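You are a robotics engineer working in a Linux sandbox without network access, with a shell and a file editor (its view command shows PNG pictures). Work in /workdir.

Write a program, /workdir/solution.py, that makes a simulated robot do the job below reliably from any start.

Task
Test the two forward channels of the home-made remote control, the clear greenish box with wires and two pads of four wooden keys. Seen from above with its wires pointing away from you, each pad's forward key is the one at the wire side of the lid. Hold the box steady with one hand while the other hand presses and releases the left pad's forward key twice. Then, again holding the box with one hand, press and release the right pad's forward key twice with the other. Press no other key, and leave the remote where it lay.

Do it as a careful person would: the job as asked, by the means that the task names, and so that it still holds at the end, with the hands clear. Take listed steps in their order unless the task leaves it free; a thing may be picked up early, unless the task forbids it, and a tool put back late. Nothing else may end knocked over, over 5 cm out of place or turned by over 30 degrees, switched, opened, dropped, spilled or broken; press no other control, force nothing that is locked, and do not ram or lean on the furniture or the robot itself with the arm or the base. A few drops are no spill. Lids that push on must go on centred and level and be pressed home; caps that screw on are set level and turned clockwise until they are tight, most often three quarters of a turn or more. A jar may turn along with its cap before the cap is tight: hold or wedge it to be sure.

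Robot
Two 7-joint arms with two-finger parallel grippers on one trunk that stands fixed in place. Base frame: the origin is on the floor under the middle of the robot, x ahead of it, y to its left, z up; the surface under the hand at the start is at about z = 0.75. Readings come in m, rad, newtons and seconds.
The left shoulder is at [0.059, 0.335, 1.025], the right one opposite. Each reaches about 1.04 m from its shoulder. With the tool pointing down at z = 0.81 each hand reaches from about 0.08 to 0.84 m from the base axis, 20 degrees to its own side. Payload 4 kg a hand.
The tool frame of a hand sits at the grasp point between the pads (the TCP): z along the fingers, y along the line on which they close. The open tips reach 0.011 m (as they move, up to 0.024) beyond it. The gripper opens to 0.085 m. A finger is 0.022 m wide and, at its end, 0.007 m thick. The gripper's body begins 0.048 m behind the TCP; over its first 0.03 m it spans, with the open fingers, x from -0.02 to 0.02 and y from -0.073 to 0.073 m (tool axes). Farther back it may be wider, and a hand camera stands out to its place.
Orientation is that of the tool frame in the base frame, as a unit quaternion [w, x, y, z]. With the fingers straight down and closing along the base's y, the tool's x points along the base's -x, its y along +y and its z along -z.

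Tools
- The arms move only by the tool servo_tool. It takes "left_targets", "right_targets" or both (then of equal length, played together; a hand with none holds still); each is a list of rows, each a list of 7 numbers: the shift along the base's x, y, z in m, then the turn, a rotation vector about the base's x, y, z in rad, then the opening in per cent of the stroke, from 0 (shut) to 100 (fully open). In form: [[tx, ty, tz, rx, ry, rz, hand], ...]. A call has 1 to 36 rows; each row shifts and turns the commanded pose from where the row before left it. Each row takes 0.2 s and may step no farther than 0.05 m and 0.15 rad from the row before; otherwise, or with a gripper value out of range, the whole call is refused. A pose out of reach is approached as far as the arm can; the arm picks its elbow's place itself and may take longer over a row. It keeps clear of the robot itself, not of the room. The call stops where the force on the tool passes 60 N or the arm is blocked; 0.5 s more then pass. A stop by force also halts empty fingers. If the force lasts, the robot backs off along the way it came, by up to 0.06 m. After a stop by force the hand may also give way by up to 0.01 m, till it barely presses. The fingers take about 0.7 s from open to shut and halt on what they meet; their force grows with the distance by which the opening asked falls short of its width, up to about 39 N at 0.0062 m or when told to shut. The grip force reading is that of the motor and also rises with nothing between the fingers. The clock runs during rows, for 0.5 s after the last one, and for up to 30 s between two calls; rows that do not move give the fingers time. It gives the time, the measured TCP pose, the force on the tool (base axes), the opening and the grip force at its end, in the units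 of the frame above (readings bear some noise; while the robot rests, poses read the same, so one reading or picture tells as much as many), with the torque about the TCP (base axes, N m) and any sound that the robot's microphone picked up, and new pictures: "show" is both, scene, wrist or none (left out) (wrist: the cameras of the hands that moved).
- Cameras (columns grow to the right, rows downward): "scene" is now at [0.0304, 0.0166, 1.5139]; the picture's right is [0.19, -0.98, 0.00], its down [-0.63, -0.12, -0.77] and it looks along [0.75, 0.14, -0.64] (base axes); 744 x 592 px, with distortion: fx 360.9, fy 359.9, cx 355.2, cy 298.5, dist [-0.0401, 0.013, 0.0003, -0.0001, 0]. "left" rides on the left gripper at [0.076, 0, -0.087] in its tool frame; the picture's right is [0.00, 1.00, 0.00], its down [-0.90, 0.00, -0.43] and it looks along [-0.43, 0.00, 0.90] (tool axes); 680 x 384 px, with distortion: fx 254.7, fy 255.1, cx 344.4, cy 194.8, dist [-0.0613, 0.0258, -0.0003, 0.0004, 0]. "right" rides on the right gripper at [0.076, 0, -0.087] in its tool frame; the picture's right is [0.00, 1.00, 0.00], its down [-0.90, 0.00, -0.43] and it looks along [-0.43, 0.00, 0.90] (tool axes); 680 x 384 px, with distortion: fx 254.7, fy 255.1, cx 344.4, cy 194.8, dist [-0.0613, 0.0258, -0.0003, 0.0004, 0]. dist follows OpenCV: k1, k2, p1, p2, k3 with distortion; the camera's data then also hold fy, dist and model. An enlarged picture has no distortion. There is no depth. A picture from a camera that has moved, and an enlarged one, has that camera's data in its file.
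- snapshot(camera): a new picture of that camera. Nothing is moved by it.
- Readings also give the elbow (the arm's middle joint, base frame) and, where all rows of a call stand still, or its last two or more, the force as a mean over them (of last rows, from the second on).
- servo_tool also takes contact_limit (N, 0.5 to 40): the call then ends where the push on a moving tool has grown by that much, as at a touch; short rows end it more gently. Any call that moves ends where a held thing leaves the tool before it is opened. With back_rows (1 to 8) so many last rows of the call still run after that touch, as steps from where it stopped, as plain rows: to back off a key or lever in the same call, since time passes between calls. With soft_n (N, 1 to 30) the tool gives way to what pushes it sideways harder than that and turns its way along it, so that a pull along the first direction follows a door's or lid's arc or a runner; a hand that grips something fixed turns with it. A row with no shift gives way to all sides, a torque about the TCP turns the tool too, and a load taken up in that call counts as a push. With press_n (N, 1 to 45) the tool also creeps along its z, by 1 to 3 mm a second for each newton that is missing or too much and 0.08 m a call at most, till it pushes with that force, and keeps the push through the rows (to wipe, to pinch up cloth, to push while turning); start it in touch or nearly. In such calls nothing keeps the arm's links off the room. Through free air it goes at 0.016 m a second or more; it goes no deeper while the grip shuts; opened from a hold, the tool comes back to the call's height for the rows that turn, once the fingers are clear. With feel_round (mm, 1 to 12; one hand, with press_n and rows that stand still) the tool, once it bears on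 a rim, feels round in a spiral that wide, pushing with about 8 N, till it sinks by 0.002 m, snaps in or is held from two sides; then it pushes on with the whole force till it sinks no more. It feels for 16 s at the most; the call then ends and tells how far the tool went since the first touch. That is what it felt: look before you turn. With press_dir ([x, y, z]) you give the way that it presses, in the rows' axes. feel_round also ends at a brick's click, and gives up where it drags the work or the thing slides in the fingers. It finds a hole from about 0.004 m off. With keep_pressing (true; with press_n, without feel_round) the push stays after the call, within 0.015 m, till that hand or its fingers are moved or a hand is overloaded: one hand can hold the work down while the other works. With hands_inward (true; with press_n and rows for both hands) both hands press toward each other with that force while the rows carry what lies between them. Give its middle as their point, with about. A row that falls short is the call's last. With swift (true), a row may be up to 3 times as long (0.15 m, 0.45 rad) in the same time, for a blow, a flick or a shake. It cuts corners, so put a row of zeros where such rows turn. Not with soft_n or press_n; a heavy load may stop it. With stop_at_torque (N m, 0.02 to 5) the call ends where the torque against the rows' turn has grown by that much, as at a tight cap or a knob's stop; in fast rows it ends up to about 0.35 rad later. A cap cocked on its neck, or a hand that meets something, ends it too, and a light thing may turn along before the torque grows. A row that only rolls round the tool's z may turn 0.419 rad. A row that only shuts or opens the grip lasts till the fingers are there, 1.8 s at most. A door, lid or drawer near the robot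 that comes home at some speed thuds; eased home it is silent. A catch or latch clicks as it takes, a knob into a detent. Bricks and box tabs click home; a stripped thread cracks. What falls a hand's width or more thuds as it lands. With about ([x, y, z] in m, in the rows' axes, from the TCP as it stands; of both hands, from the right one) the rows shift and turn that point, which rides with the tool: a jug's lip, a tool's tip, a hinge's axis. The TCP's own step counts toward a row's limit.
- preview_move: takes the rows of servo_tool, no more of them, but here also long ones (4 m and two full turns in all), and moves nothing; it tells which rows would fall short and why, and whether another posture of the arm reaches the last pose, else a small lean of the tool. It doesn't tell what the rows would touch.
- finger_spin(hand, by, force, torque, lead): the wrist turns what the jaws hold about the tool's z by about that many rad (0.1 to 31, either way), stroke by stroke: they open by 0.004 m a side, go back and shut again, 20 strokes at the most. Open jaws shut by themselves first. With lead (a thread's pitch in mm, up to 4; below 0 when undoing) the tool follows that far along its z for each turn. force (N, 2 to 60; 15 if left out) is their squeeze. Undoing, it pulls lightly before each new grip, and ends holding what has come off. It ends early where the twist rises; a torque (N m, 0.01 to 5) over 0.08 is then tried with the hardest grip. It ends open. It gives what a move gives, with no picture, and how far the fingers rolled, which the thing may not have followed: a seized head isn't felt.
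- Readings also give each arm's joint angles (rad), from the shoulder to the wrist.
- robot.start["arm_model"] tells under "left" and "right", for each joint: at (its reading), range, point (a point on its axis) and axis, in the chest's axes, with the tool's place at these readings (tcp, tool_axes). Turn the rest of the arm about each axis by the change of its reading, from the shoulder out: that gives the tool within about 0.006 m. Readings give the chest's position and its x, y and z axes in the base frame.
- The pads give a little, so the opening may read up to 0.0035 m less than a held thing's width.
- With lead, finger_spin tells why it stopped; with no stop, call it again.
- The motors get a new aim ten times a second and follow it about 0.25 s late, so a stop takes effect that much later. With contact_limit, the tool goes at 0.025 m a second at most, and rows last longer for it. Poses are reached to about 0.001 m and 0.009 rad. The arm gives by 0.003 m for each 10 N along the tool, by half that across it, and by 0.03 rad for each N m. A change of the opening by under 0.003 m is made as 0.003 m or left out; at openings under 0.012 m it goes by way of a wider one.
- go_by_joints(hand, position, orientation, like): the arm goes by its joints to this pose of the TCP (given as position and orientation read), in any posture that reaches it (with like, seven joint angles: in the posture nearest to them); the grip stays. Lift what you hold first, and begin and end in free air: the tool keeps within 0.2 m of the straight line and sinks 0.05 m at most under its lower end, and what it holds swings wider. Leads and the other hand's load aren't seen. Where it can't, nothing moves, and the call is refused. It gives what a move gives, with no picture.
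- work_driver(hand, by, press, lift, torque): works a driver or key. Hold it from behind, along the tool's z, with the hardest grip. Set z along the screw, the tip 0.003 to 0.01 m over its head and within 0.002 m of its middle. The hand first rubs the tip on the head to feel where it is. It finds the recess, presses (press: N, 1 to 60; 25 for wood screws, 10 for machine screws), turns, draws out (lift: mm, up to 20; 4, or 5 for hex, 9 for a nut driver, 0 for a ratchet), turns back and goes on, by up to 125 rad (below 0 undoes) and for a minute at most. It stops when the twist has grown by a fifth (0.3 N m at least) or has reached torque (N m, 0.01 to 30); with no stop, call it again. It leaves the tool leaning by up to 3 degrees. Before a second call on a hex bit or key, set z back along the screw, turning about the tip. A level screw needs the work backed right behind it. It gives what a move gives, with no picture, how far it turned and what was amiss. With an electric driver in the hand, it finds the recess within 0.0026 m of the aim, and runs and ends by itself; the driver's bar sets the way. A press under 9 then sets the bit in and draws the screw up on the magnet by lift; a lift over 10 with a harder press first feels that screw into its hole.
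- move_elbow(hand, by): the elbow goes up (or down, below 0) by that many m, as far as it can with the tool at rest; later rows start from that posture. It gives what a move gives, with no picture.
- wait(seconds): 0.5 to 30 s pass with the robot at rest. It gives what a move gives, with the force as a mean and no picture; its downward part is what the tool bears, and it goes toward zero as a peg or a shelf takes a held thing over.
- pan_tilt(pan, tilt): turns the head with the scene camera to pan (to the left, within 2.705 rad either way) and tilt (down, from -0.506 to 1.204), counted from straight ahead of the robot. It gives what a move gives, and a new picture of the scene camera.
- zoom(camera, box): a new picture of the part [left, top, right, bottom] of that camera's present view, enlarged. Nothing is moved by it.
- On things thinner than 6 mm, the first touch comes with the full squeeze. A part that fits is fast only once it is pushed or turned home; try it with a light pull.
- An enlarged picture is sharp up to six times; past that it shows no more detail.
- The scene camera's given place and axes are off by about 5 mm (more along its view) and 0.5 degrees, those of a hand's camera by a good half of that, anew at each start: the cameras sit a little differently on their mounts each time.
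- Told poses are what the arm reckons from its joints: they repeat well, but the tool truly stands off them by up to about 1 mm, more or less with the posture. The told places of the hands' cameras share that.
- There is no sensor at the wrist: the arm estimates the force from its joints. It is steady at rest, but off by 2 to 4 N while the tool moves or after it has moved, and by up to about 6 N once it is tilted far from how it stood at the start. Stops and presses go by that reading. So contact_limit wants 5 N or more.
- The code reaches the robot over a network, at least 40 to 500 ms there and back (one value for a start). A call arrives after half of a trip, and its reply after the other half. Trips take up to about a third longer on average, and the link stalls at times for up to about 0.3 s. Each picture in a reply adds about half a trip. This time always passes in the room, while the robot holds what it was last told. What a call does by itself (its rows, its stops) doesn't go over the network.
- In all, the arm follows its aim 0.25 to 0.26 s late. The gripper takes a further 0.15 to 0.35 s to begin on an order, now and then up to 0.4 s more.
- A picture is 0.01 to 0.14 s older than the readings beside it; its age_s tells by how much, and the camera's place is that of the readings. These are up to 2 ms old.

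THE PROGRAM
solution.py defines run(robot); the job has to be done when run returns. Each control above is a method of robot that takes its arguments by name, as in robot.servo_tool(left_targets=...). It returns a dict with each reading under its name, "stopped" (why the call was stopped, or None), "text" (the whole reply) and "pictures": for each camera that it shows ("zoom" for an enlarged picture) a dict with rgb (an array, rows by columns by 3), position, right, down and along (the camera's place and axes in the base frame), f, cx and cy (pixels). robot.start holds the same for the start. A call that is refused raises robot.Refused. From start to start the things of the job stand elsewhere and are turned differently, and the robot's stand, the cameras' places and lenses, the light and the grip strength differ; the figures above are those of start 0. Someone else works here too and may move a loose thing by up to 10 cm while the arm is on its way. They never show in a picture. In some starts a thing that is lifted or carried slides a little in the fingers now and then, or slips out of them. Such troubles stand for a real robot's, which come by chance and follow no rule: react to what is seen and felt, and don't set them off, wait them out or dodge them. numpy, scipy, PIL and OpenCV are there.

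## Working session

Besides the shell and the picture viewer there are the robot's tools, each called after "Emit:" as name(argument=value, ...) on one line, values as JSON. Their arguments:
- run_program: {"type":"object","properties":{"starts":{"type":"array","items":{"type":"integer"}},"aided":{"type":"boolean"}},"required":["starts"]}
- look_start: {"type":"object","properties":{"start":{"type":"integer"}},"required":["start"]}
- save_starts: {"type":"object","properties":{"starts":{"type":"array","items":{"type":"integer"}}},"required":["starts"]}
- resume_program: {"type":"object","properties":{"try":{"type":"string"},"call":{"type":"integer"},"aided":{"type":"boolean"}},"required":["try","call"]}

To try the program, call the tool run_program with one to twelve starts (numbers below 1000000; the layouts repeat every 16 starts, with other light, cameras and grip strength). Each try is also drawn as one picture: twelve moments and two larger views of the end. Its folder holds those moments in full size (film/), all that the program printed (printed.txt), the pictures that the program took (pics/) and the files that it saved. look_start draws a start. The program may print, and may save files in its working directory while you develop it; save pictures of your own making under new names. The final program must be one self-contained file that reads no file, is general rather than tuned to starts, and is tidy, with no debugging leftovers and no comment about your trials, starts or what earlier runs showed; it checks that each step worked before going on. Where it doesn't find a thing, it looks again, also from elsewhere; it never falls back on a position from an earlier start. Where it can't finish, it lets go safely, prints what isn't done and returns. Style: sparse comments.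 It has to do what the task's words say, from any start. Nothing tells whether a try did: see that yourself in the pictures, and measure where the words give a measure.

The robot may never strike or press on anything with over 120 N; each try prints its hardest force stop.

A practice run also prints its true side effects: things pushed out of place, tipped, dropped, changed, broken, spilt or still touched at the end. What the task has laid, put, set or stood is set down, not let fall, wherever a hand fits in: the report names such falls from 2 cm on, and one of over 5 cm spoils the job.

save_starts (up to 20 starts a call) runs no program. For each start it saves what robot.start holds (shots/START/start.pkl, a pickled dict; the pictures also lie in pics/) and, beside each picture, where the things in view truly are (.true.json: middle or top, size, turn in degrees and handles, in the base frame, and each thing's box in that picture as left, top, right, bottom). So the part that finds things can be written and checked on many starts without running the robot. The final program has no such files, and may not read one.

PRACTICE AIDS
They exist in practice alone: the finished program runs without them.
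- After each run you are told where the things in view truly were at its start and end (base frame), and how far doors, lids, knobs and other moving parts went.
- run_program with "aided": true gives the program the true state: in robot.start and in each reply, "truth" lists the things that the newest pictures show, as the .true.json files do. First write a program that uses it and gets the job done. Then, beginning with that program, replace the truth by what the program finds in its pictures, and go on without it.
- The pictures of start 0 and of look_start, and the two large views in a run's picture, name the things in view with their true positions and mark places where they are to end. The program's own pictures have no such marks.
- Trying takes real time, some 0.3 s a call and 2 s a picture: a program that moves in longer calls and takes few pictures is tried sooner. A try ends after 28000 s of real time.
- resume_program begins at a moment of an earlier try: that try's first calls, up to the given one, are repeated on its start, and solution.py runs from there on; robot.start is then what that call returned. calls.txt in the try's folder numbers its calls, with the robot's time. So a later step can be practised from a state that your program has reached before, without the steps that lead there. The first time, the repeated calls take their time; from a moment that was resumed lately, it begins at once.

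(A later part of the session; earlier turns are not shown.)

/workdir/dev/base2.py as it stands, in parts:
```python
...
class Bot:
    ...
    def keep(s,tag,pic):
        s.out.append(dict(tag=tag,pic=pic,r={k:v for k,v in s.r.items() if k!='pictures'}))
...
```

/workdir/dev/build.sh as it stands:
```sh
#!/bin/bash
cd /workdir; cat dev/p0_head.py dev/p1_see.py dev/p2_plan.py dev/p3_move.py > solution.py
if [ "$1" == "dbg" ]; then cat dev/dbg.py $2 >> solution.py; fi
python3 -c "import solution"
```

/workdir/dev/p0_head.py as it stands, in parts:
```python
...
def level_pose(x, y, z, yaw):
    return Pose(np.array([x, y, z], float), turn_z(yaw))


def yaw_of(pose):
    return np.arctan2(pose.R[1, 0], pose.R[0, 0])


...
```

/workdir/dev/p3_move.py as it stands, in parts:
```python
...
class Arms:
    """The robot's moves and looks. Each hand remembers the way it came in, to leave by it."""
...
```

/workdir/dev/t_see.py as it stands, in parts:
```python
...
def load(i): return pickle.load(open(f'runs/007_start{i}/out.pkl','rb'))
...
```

Emit:
run_program(starts=[3,11,12,13,14,15], aided=true)

```text
start 3: the program ran to its end; ended at 124 s after 61 calls; force stops 0; side effects: none; picture: runs/024_start3/film.png
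truly, at the start (base frame, m): remote control middle [0.758, -0.026, 0.76], turned -121.0 degrees; right pad forward key middle [0.758, -0.066, 0.775], slid to -0.0 (shut 0.0, open 0.002); craft stick offcut middle [0.775, 0.352, 0.751], turned 10.0 degrees; lithium cell middle [0.74, -0.015, 0.759], turned -121.0 degrees; near gear motor middle [0.751, -0.128, 0.755], turned 79.0 degrees; right pad outer key middle [0.739, -0.069, 0.775], slid to -0.0 (shut 0.0, open 0.002); craft stick middle [0.84, 0.235, 0.751], turned -87.0 degrees; right pad reverse key middle [0.734, -0.051, 0.775], slid to -0.0 (shut 0.0, open 0.002); near small motor flag middle [0.753, -0.106, 0.758], turned to -0.0 degrees (shut 0.0, open 360.0); near small motor middle [0.758, -0.108, 0.758], turned 61.0 degrees; craft stick middle [0.847, 0.262, 0.751], turned -80.0 degrees; remote control lid middle [0.757, -0.024, 0.77], turned to -0.0 degrees (shut 0.0, open 125.0); craft stick middle [0.84, 0.316, 0.751], turned -82.0 degrees; craft stick middle [0.854, 0.289, 0.751], turned -87.0 degrees; spare motor middle [0.785, -0.361, 0.758], turned -30.0 degrees; lithium cell middle [0.826, -0.265, 0.761], turned -89.0 degrees
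truly, at the end (base frame, m): remote control middle [0.758, -0.025, 0.76], turned -122.0 degrees; left pad forward key middle [0.791, -0.008, 0.775], slid to -0.0 (shut 0.0, open 0.002); right pad forward key middle [0.757, -0.066, 0.775], slid to -0.0 (shut 0.0, open 0.002); craft stick offcut middle [0.775, 0.352, 0.751], turned 10.0 degrees; spare motor middle [0.785, -0.361, 0.758], turned -30.0 degrees; spare motor middle [0.79, -0.46, 0.758], turned -110.0 degrees; lithium cell middle [0.826, -0.265, 0.761], turned -89.0 degrees; wire snippet middle [0.776, -0.525, 0.751], turned -120.0 degrees; solder coil middle [0.84, -0.39, 0.754], turned -90.0 degrees; craft stick middle [0.84, 0.316, 0.751], turned -82.0 degrees; near gear motor flag middle [0.729, -0.123, 0.755], turned to 3986.6 degrees (shut 0.0, open 360.0); cardboard plate middle [0.85, 0.44, 0.751], turned -86.0 degrees; craft stick middle [0.854, 0.289, 0.751], turned -87.0 degrees; near gear motor middle [0.751, -0.128, 0.755], turned 79.0 degrees; craft stick middle [0.847, 0.262, 0.751], turned -80.0 degrees; cell tray middle [0.85, -0.265, 0.757], turned -90.0 degrees
truly, parts that move: right pad forward key slides from 0 (shut) to 2 (open) mm: -0 at the start, -0 to 1.5 on the way, -0 at the end; right pad outer key slides from 0 (shut) to 2 (open) mm: -0 at the start, -0 to -0 on the way, -0 at the end; right pad reverse key slides from 0 (shut) to 2 (open) mm: -0 at the start, -0 to -0 on the way, -0 at the end; near small motor flag turns from 0 (shut) to 360 (open) degrees: -0 at the start, -0 to -0 on the way, -0 at the end; remote control lid turns from 0 (shut) to 125 (open) degrees: -0 at the start, -0 to -0 on the way, -0 at the end; left pad forward key slides from 0 (shut) to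 2 (open) mm: -0 at the start, -0 to 1.5 on the way, -0 at the end; near gear motor flag turns from 0 (shut) to 360 (open) degrees: 0 at the start, 0 to 3986.6 on the way, 3986.6 at the end; right pad inner key slides from 0 (shut) to 2 (open) mm: -0 at the start, -0 to -0 on the way, -0 at the end
Both forward keys clicked twice; the remote lies within 1 mm of where it was.

start 11: the program ran to its end; ended at 127 s after 72 calls; force stops 0; side effects: none; picture: runs/024_start11/film.png
truly, at the start (base frame, m): remote control middle [0.834, -0.106, 0.76], turned -112.0 degrees; left pad forward key middle [0.864, -0.083, 0.775], slid to -0.0 (shut 0.0, open 0.002); right pad forward key middle [0.841, -0.146, 0.775], slid to -0.0 (shut 0.0, open 0.002)
truly, at the end (base frame, m): remote control middle [0.835, -0.105, 0.76], turned -112.0 degrees; left pad forward key middle [0.865, -0.083, 0.775], slid to -0.0 (shut 0.0, open 0.002); right pad forward key middle [0.841, -0.145, 0.775], slid to -0.0 (shut 0.0, open 0.002); craft stick offcut middle [0.825, 0.302, 0.751], turned 10.0 degrees; spare motor middle [0.835, -0.411, 0.758], turned -30.0 degrees; wire snippet middle [0.86, -0.38, 0.751], turned -70.0 degrees; near gear motor flag middle [0.822, -0.206, 0.755], turned to 3571.2 degrees (shut 0.0, open 360.0); lithium cell middle [0.876, -0.315, 0.761], turned -89.0 degrees; spare motor middle [0.84, -0.51, 0.758], turned -110.0 degrees; near gear motor middle [0.844, -0.207, 0.755], turned 89.0 degrees; right pad outer key middle [0.823, -0.151, 0.775], slid to -0.0 (shut 0.0, open 0.002); right pad reverse key middle [0.816, -0.134, 0.775], slid to -0.0 (shut 0.0, open 0.002); near small motor flag middle [0.843, -0.185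, 0.758], turned to -0.0 degrees (shut 0.0, open 360.0); near small motor middle [0.848, -0.187, 0.758], turned 71.0 degrees; solder coil middle [0.89, -0.44, 0.754], turned -90.0 degrees; cardboard plate middle [0.9, 0.39, 0.751], turned -86.0 degrees
truly, parts that move: left pad forward key slides from 0 (shut) to 2 (open) mm: -0 at the start, -0 to 1.5 on the way, -0 at the end; right pad forward key slides from 0 (shut) to 2 (open) mm: -0 at the start, -0 to 1.5 on the way, -0 at the end; right pad outer key slides from 0 (shut) to 2 (open) mm: -0 at the start, -0 to -0 on the way, -0 at the end; right pad reverse key slides from 0 (shut) to 2 (open) mm: -0 at the start, -0 to -0 on the way, -0 at the end; near gear motor flag turns from 0 (shut) to 360 (open) degrees: 0 at the start, 0 to 3571.2 on the way, 3571.2 at the end; near small motor flag turns from 0 (shut) to 360 (open) degrees: -0 at the start, -0 to -0 on the way, -0 at the end; right pad inner key slides from 0 (shut) to 2 (open) mm: -0 at the start, -0 to -0 on the way, -0 at the end; remote control lid turns from 0 (shut) to 125 (open) degrees: -0 at the start, -0 to -0 on the way, -0 at the end
Both forward keys clicked twice; the remote lies within 1 mm of where it was.

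start 12: the program ran to its end; ended at 141 s after 67 calls; force stops 0; side effects: none; picture: runs/024_start12/film.png
truly, at the start (base frame, m): remote control middle [0.779, -0.067, 0.76], turned 32.0 degrees; left pad forward key middle [0.741, -0.067, 0.775], slid to -0.0 (shut 0.0, open 0.002); right pad forward key middle [0.798, -0.031, 0.775], slid to -0.0 (shut 0.0, open 0.002); spare motor middle [0.785, -0.361, 0.758], turned -30.0 degrees; spare motor middle [0.79, -0.46, 0.758], turned -110.0 degrees; lithium cell middle [0.826, -0.265, 0.761], turned -89.0 degrees; solder coil middle [0.84, -0.39, 0.754], turned -90.0 degrees; left pad outer key middle [0.736, -0.086, 0.775], slid to -0.0 (shut 0.0, open 0.002); cell tray middle [0.85, -0.265, 0.757], turned -90.0 degrees; left pad reverse key middle [0.755, -0.09, 0.775], slid to -0.0 (shut 0.0, open 0.002); lithium cell middle [0.874, -0.265, 0.761], turned -89.0 degrees; left pad inner key middle [0.76, -0.072, 0.775], slid to -0.0 (shut 0.0, open 0.002); remote control lid middle [0.779, -0.069, 0.77], turned to -0.0 degrees (shut 0.0, open 125.0); lithium cell middle [0.79, -0.086, 0.759], turned 32.0 degrees; brass tip cleaner middle [0.925, -0.365, 0.761], turned -90.0 degrees; right pad inner key middle [0.794, -0.05, 0.775], slid to -0.0 (shut 0.0, open 0.002)
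truly, at the end (base frame, m): remote control middle [0.779, -0.066, 0.76], turned 32.0 degrees; left pad forward key middle [0.741, -0.067, 0.775], slid to -0.0 (shut 0.0, open 0.002); right pad forward key middle [0.798, -0.031, 0.775], slid to -0.0 (shut 0.0, open 0.002); craft stick offcut middle [0.775, 0.352, 0.751], turned 10.0 degrees; spare motor middle [0.785, -0.361, 0.758], turned -30.0 degrees; spare motor middle [0.79, -0.46, 0.758], turned -110.0 degrees; wire snippet middle [0.81, -0.33, 0.751], turned -70.0 degrees; lithium cell middle [0.826, -0.265, 0.761], turned -89.0 degrees; solder coil middle [0.84, -0.39, 0.754], turned -90.0 degrees; craft stick middle [0.84, 0.316, 0.751], turned -82.0 degrees; craft stick offcut middle [0.775, 0.55, 0.751], turned -18.0 degrees; cardboard plate middle [0.85, 0.44, 0.751], turned -86.0 degrees; cell tray middle [0.85, -0.265, 0.757], turned -90.0 degrees; craft stick middle [0.854, 0.289, 0.751], turned -87.0 degrees; craft stick middle [0.847, 0.262, 0.751], turned -80.0 degrees; wire snippet middle [0.829, -0.505, 0.751], turned 35.0 degrees
truly, parts that move: left pad forward key slides from 0 (shut) to 2 (open) mm: -0 at the start, -0 to 1.5 on the way, -0 at the end; right pad forward key slides from 0 (shut) to 2 (open) mm: -0 at the start, -0 to 1.5 on the way, -0 at the end; left pad outer key slides from 0 (shut) to 2 (open) mm: -0 at the start, -0 to -0 on the way, -0 at the end; left pad reverse key slides from 0 (shut) to 2 (open) mm: -0 at the start, -0 to -0 on the way, -0 at the end; left pad inner key slides from 0 (shut) to 2 (open) mm: -0 at the start, -0 to -0 on the way, -0 at the end; remote control lid turns from 0 (shut) to 125 (open) degrees: -0 at the start, -0 to -0 on the way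, -0 at the end; right pad inner key slides from 0 (shut) to 2 (open) mm: -0 at the start, -0 to -0 on the way, -0 at the end; right pad reverse key slides from 0 (shut) to 2 (open) mm: -0 at the start, -0 to -0 on the way, -0 at the end
Both forward keys clicked twice; the remote lies within 1 mm of where it was.

start 13: the program ran to its end; ended at 138 s after 67 calls; force stops 0; side effects: none; picture: runs/024_start13/film.png
truly, at the start (base frame, m): remote control middle [0.712, -0.067, 0.76], turned -133.0 degrees; left pad forward key middle [0.748, -0.057, 0.775], slid to -0.0 (shut 0.0, open 0.002); right pad forward key middle [0.703, -0.107, 0.775], slid to -0.0 (shut 0.0, open 0.002); near gear motor flag middle [0.664, -0.156, 0.755], turned to 0.0 degrees (shut 0.0, open 360.0); near gear motor middle [0.684, -0.165, 0.755], turned 68.0 degrees; craft stick offcut middle [0.725, 0.352, 0.751], turned 10.0 degrees; right pad outer key middle [0.684, -0.106, 0.775], slid to -0.0 (shut 0.0, open 0.002); near small motor flag middle [0.691, -0.144, 0.758], turned to -0.0 degrees (shut 0.0, open 360.0); near small motor middle [0.695, -0.148, 0.758], turned 49.0 degrees; craft stick middle [0.79, 0.235, 0.751], turned -87.0 degrees; right pad reverse key middle [0.684, -0.087, 0.775], slid to -0.0 (shut 0.0, open 0.002); lithium cell middle [0.696, -0.052, 0.759], turned -133.0 degrees; craft stick middle [0.797, 0.262, 0.751], turned -80.0 degrees; right pad inner key middle [0.702, -0.088, 0.775], slid to -0.0 (shut 0.0, open 0.002); remote control lid middle [0.711, -0.065, 0.77], turned to -0.0 degrees (shut 0.0, open 125.0); left pad inner key middle [0.728, -0.057, 0.775], slid to -0.0 (shut 0.0, open 0.002)
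truly, at the end (base frame, m): remote control middle [0.712, -0.066, 0.76], turned -133.0 degrees; left pad forward key middle [0.747, -0.056, 0.775], slid to -0.0 (shut 0.0, open 0.002); right pad forward key middle [0.703, -0.105, 0.775], slid to -0.0 (shut 0.0, open 0.002); craft stick offcut middle [0.725, 0.352, 0.751], turned 10.0 degrees; spare motor middle [0.735, -0.36, 0.758], turned -30.0 degrees; spare motor middle [0.74, -0.46, 0.758], turned -110.0 degrees; lithium cell middle [0.776, -0.265, 0.761], turned -89.0 degrees; solder coil middle [0.79, -0.39, 0.754], turned -90.0 degrees; near gear motor flag middle [0.663, -0.157, 0.755], turned to 3743.6 degrees (shut 0.0, open 360.0); craft stick middle [0.79, 0.316, 0.751], turned -82.0 degrees; near gear motor middle [0.684, -0.165, 0.755], turned 68.0 degrees; wire snippet middle [0.726, -0.525, 0.751], turned -120.0 degrees; cardboard plate middle [0.8, 0.44, 0.751], turned -86.0 degrees; craft stick middle [0.804, 0.289, 0.751], turned -87.0 degrees; near small motor middle [0.695, -0.148, 0.758], turned 49.0 degrees; near small motor flag middle [0.691, -0.144, 0.758], turned to -0.0 degrees (shut 0.0, open 360.0)
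truly, parts that move: left pad forward key slides from 0 (shut) to 2 (open) mm: -0 at the start, -0 to 1.5 on the way, -0 at the end; right pad forward key slides from 0 (shut) to 2 (open) mm: -0 at the start, -0 to 1.5 on the way, -0 at the end; near gear motor flag turns from 0 (shut) to 360 (open) degrees: 0 at the start, 0 to 3743.6 on the way, 3743.6 at the end; right pad outer key slides from 0 (shut) to 2 (open) mm: -0 at the start, -0 to -0 on the way, -0 at the end; near small motor flag turns from 0 (shut) to 360 (open) degrees: -0 at the start, -0 to -0 on the way, -0 at the end; right pad reverse key slides from 0 (shut) to 2 (open) mm: -0 at the start, -0 to -0 on the way, -0 at the end; right pad inner key slides from 0 (shut) to 2 (open) mm: -0 at the start, -0 to -0 on the way, -0 at the end; remote control lid turns from 0 (shut) to 125 (open) degrees: -0 at the start, -0 to -0 on the way, -0 at the end
Both forward keys clicked twice; the remote lies within 2 mm of where it was.

start 14: the program ran to its end; ended at 150 s after 67 calls; force stops 0; side effects: none; picture: runs/024_start14/film.png
truly, at the start (base frame, m): remote control middle [0.851, -0.03, 0.76], turned 66.0 degrees; left pad forward key middle [0.821, -0.051, 0.775], slid to -0.0 (shut 0.0, open 0.002); right pad forward key middle [0.847, 0.01, 0.775], slid to -0.0 (shut 0.0, open 0.002); craft stick offcut middle [0.625, 0.202, 0.751], turned 10.0 degrees; craft stick middle [0.69, 0.166, 0.751], turned -82.0 degrees; craft stick middle [0.697, 0.112, 0.751], turned -80.0 degrees; craft stick middle [0.704, 0.139, 0.751], turned -87.0 degrees; craft stick middle [0.69, 0.085, 0.751], turned -87.0 degrees; cardboard plate middle [0.7, 0.29, 0.751], turned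 -86.0 degrees; green and black wire middle [0.738, 0.077, 0.754]; blue and red wire middle [0.739, 0.077, 0.754]; craft stick offcut middle [0.765, 0.195, 0.751], turned -50.0 degrees; craft stick offcut middle [0.625, 0.4, 0.751], turned -18.0 degrees; craft stick offcut middle [0.778, 0.222, 0.751], turned -155.0 degrees; far gear motor middle [0.764, 0.043, 0.755], turned -120.0 degrees; far small motor middle [0.762, 0.022, 0.758], turned -110.0 degrees
truly, at the end (base frame, m): remote control middle [0.851, -0.03, 0.76], turned 66.0 degrees; left pad forward key middle [0.82, -0.051, 0.775], slid to -0.0 (shut 0.0, open 0.002); right pad forward key middle [0.847, 0.01, 0.775], slid to -0.0 (shut 0.0, open 0.002); craft stick offcut middle [0.625, 0.4, 0.751], turned -18.0 degrees; lithium cell middle [0.676, -0.415, 0.761], turned -89.0 degrees; cell tray middle [0.7, -0.415, 0.757], turned -90.0 degrees; cardboard plate middle [0.7, 0.29, 0.751], turned -86.0 degrees; lithium cell middle [0.724, -0.415, 0.761], turned -89.0 degrees; spare motor middle [0.635, -0.51, 0.758], turned -30.0 degrees; cardboard plate middle [0.7, 0.47, 0.751], turned -97.0 degrees; craft stick offcut middle [0.625, 0.202, 0.751], turned 10.0 degrees; solder coil middle [0.69, -0.54, 0.754], turned -90.0 degrees; craft stick middle [0.69, 0.166, 0.751], turned -82.0 degrees; craft stick offcut middle [0.778, 0.222, 0.751], turned -155.0 degrees; brass tip cleaner middle [0.775, -0.515, 0.761], turned -90.0 degrees; craft stick offcut middle [0.765, 0.195, 0.751], turned -50.0 degrees
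truly, parts that move: left pad forward key slides from 0 (shut) to 2 (open) mm: -0 at the start, -0 to 1.5 on the way, -0 at the end; right pad forward key slides from 0 (shut) to 2 (open) mm: -0 at the start, -0 to 1.5 on the way, -0 at the end; spare motor shaft turns from 0 (shut) to 360 (open) degrees: -0 at the start, -0 to -0 on the way, -0 at the end; left pad reverse key slides from 0 (shut) to 2 (open) mm: -0 at the start, -0 to -0 on the way, -0 at the end; left pad outer key slides from 0 (shut) to 2 (open) mm: -0 at the start, -0 to -0 on the way, -0 at the end; left pad inner key slides from 0 (shut) to 2 (open) mm: -0 at the start, -0 to -0 on the way, -0 at the end; remote control lid turns from 0 (shut) to 125 (open) degrees: -0 at the start, -0 to -0 on the way, -0 at the end; right pad inner key slides from 0 (shut) to 2 (open) mm: -0 at the start, -0 to -0 on the way, -0 at the end
Both forward keys clicked twice; the remote lies within 1 mm of where it was.

start 15: the program ran to its end; ended at 134 s after 67 calls; force stops 0; side effects: none; picture: runs/024_start15/film.png
truly, at the start (base frame, m): remote control middle [0.768, 0.171, 0.76], turned 136.0 degrees; left pad forward key middle [0.778, 0.135, 0.775], slid to -0.0 (shut 0.0, open 0.002); near gear motor middle [0.67, 0.2, 0.755], turned -23.0 degrees; near small motor middle [0.688, 0.189, 0.758], turned -41.0 degrees; craft stick offcut middle [0.775, 0.402, 0.751], turned 10.0 degrees; green and black wire middle [0.632, 0.102, 0.753]; blue and red wire middle [0.632, 0.104, 0.753]; far gear motor middle [0.675, 0.12, 0.755], turned -54.0 degrees; green and black wire middle [0.668, 0.115, 0.754]; blue and red wire middle [0.666, 0.114, 0.753]; far small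 motor middle [0.695, 0.113, 0.758], turned -45.0 degrees; remote control lid middle [0.77, 0.172, 0.77], turned to -0.0 degrees (shut 0.0, open 125.0); craft stick offcut middle [0.775, 0.6, 0.751], turned -18.0 degrees; craft stick middle [0.84, 0.366, 0.751], turned -82.0 degrees; lithium cell middle [0.783, 0.187, 0.759], turned 136.0 degrees; left pad inner key middle [0.778, 0.155, 0.775], slid to -0.0 (shut 0.0, open 0.002)
truly, at the end (base frame, m): remote control middle [0.769, 0.171, 0.76], turned 136.0 degrees; left pad forward key middle [0.778, 0.135, 0.775], slid to -0.0 (shut 0.0, open 0.002); right pad forward key middle [0.729, 0.181, 0.775], slid to -0.0 (shut 0.0, open 0.002); near gear motor flag middle [0.68, 0.221, 0.755], turned to 2555.7 degrees (shut 0.0, open 360.0); near gear motor middle [0.67, 0.2, 0.755], turned -23.0 degrees; near small motor flag middle [0.691, 0.193, 0.758], turned to -0.0 degrees (shut 0.0, open 360.0); near small motor middle [0.688, 0.189, 0.758], turned -41.0 degrees; right pad outer key middle [0.731, 0.199, 0.775], slid to -0.0 (shut 0.0, open 0.002); craft stick offcut middle [0.775, 0.402, 0.751], turned 10.0 degrees; spare motor middle [0.785, -0.311, 0.758], turned -30.0 degrees; spare motor middle [0.79, -0.41, 0.758], turned -110.0 degrees; right pad reverse key middle [0.749, 0.2, 0.775], slid to -0.0 (shut 0.0, open 0.002); right pad inner key middle [0.748, 0.182, 0.775], slid to -0.0 (shut 0.0, open 0.002); remote control lid middle [0.77, 0.172, 0.77], turned to -0.0 degrees (shut 0.0, open 125.0); far gear motor middle [0.675, 0.12, 0.755], turned -54.0 degrees; solder coil middle [0.84, -0.34, 0.754], turned -90.0 degrees
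truly, parts that move: left pad forward key slides from 0 (shut) to 2 (open) mm: -0 at the start, -0 to 1.5 on the way, -0 at the end; remote control lid turns from 0 (shut) to 125 (open) degrees: -0 at the start, -0 to -0 on the way, -0 at the end; left pad inner key slides from 0 (shut) to 2 (open) mm: -0 at the start, -0 to -0 on the way, -0 at the end; right pad forward key slides from 0 (shut) to 2 (open) mm: -0 at the start, -0 to 1.5 on the way, -0 at the end; near gear motor flag turns from 0 (shut) to 360 (open) degrees: 0 at the start, 0 to 2555.7 on the way, 2555.7 at the end; near small motor flag turns from 0 (shut) to 360 (open) degrees: -0 at the start, -0 to -0 on the way, -0 at the end; right pad outer key slides from 0 (shut) to 2 (open) mm: -0 at the start, -0 to -0 on the way, -0 at the end; right pad reverse key slides from 0 (shut) to 2 (open) mm: -0 at the start, -0 to -0 on the way, -0 at the end
Both forward keys clicked twice; the remote lies within 1 mm of where it was.
```

```bash
cd /workdir; python3 dev/sumlog.py runs/024_start*; python3 - <<'E'
import pickle
K=pickle.load(open('runs/024_start14/keep.pkl','rb'))
print([ (e['n'],e['name'],e['k'].get('camera')) for e in K])
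E
```

```text
== runs/024_start11 Both forward keys clicked twice; the remote lies within 1 mm of where it was.
  looks r -0.5 0.7 -0.7 -0. a1.0 | r -0.4 0.7 -0.6 -0. a1.0 | r -0.4 0.4 -0.4 -0. a1.0 | l 1.8 -1.7 -0.4 0.1 a1.0 | l 1.7 -1. -0.4 -0. a1.0 | r 0.4 0.2 -0.7 0.2 a1.0
  strokes 799.3/6.9N** 806.1/0.7N 799.4/6.9N** 806.2/1.3N 797.8/7.6N** 804.1/1.4N 798.0/7.2N** 803.9/1.8N
   cal 75.1 0.8 -86.4 | cal 73.4 2.1 -81.2 | survey -0.7 -4.2 0. -0.4 | left forward grip r248,38,0 l138,43,-30 52.4 | GRIP op 0.07 18.8 F -2.2 1.2 4.5 | right forward grip r248,38,0 l128,35,-30 8.3
== runs/024_start12 Both forward keys clicked twice; the remote lies within 1 mm of where it was.
  looks r -0.2 0.2 -0.2 -0.2 a0.94 | r -0.1 0.1 -0.3 -0.2 a0.97 | r 0.2 0.1 -0.3 -0.3 a0.97 | l -1.1 -0.2 -0.9 -0.4 a1.0 | l 0.8 0.9 -0.7 -0.5 a1.0 | r -0.3 -0.1 -0.3 -0.4 a0.97
  strokes 799.8/7.1N** 806.5/-2.0N 799.8/5.7N** 807.0/-2.9N 799.7/4.9N** 807.2/-1.2N 799.8/5.2N** 807.1/-0.5N
   cal 75.6 2.4 -89.3 | cal 76.2 1.4 -90.  | survey -4.9 3. 0. -0.2 | left forward grip r212,38,0 l102,50,-30 10.0 | GRIP op 0.07 16.6 F -0.6 -0.9 1.2 | right forward grip r212,38,0 l142,50,30 35.1
== runs/024_start13 Both forward keys clicked twice; the remote lies within 2 mm of where it was.
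  looks r 0.5 -0.3 -1.1 -0.1 a0.97 | r 0.8 -0.4 -1. -0.1 a0.98 | r 0.5 -0.1 -0.9 -0.1 a1.0 | l 0. -0.7 0.3 -0.5 a1.0 | l 0. 0.4 0.5 -0.4 a1.0 | r 0.3 -0.6 -0.9 -0.3 a0.98
  strokes 802.0/5.7N** 808.3/0.5N 801.9/6.7N** 808.6/0.9N 798.3/3.8N** 805.6/-0.1N 798.1/4.0N** 805.4/-0.7N
   cal 70.9 0.2 -79.7 | cal 71.9 -2.8 -84.  | survey -12.8 -3.8 0. 0.8 | left forward grip r228,38,0 l138,65,0 40.4 | left forward grip r227,38,0 l137,65,0 40.4 | GRIP op 0.072 22.6 F 1.6 0.5 1.2 | right forward grip r227,38,0 l97,35,30 7.5
== runs/024_start14 Both forward keys clicked twice; the remote lies within 1 mm of where it was.
  looks r -0.2 0.5 -0.7 -0.2 a1.0 | r -0.1 0.4 -0.9 -0.2 a1.0 | r 0.1 0.3 -1.1 -0.2 a1.0 | l -0.9 1.1 0.7 -0.1 a0.98 | l -0.1 0.5 0.2 -0.2 a1.0 | r 0.3 0.7 -1. -0.3 a1.0
  strokes 801.4/2.9N** 809.0/-1.2N 801.1/5.8N** 808.6/0.6N 801.0/6.2N** 808.2/0.7N 801.0/7.5N** 807.9/2.0N
   cal 75.3 -3. -80.7 | cal 74.3 -2.4 -87.3 | survey 8.2 0.2 0. 0.1 | left forward grip r246,38,0 l126,50,-30 9.2 | GRIP op 0.0699 17.7 F 0.1 1.0 1.4 | right forward grip r246,38,0 l176,50,30 35.1
== runs/024_start15 Both forward keys clicked twice; the remote lies within 1 mm of where it was.
  looks l 0.1 -0.1 0. -0. a0.97 | l 0.2 0.1 0. -0. a0.97 | l 0.2 -0.4 -0. 0. a0.98 | r -1.3 -1. 0.7 -0.2 a0.98 | r -0.2 0.8 -0.3 -0.3 a1.0 | l 0.6 0.5 -0.2 -0.1 a0.98
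  strokes 800.1/4.5N** 808.4/2.2N 800.0/4.5N** 808.7/1.7N 800.1/6.4N** 808.0/0.9N 800.0/6.0N** 807.2/0.0N
   cal 72.1 0.9 -83.3 | cal 73.1 2.3 -87.3 | survey 4.6 -4.1 0. 0.3 | left forward grip l136,38,0 r196,50,50 43.3 | GRIP op 0.0715 20.0 F 0.9 1.2 -0.5 | right forward grip l136,38,0 r246,50,30 7.3
== runs/024_start3 Both forward keys clicked twice; the remote lies within 1 mm of where it was.
  looks r 0.5 0.4 -0.5 -0.5 a1.0 | r 0.4 0.7 -0.4 -0.5 a1.0 | l -3.2 0.3 1.1 1. a1.0 | l -2.2 1.3 1. 1. a1.0 | r 1. 0.1 -0.4 0.4 a1.0
  strokes 802.9/7.6N** 809.7/-0.2N 803.2/6.6N** 809.6/-1.2N 798.8/5.2N** 805.9/-1.1N 798.8/5.0N** 805.7/-1.8N
   cal 72.1 -1.6 -82.1 | cal 73.8 -1.1 -79.5 | survey -0.2 -0.2 0. -0.2 | left forward grip r239,38,0 l149,65,0 40.4 | GRIP op 0.0716 17.6 F -1.0 -0.1 1.4 | right forward grip r239,38,0 l109,35,30 7.5
[(4, 'snapshot', 'left'), (5, 'zoom', 'left'), (7, 'snapshot', 'right'), (8, 'zoom', 'right'), (9, 'pan_tilt', None), (10, 'zoom', 'scene'), (15, 'snapshot', 'right'), (16, 'zoom', 'right'), (21, 'snapshot', 'right'), (22, 'zoom', 'right'), (25, 'snapshot', 'right'), (26, 'zoom', 'right'), (32, 'snapshot', 'left'), (33, 'zoom', 'left'), (48, 'snapshot', 'left'), (49, 'zoom', 'left'), (65, 'snapshot', 'right'), (66, 'zoom', 'right')]
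```

View /workdir/runs/024_start14/film.png

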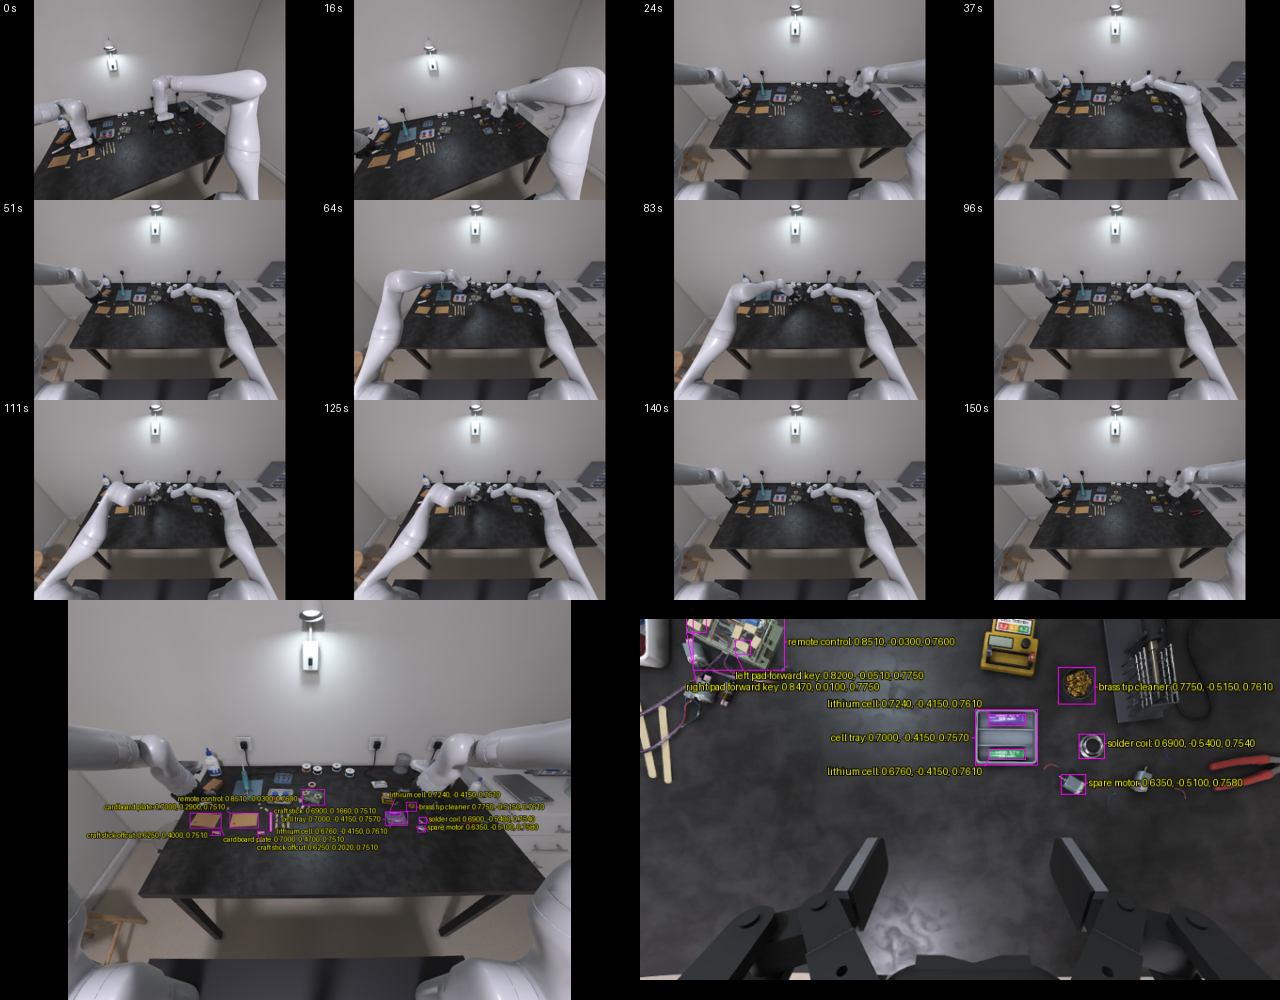

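```bash
cd /workdir; python3 - <<'E'
import pickle
modes={0:'far',4:'far2',1:'lid',6:'lid',10:'lid',12:'blind'}
tab={}
for s,m in modes.items():
    r=pickle.load(open(f'shots/{s}/start.pkl','rb'));tab[s]=(list(r['left_position']),list(r['right_position']),m)
open('/tmp/x2.py','w').write('''
_TAB = %r
_run0 = _run
def _run(robot):
    global end_grips, find_remote
    mode = min(_TAB.values(), key=lambda t: np.linalg.norm(np.r_[t[0], t[1]] - np.r_[robot.start["left_position"], robot.start["right_position"]]))[2]
    print("mode", mode)
    if mode.startswith("far"):
        s0 = Arms.survey; n = []
        def survey(self):
            b = s0(self); n.append(1)
            if len(n) == 1: b = level_pose(*(b.p + ([-0.07, 0.07, 0] if mode == "far" else [0.03, -0.095, 0])), yaw_of(b) + 0.4)
            return b
        Arms.survey = survey
    if mode == "lid": end_grips = lambda box: iter(())
    if mode == "blind": find_remote = lambda *a, **k: None
    _run0(robot)
''' % tab)
E
dev/build.sh dbg /tmp/x2.py
```

```text
(no output)
```

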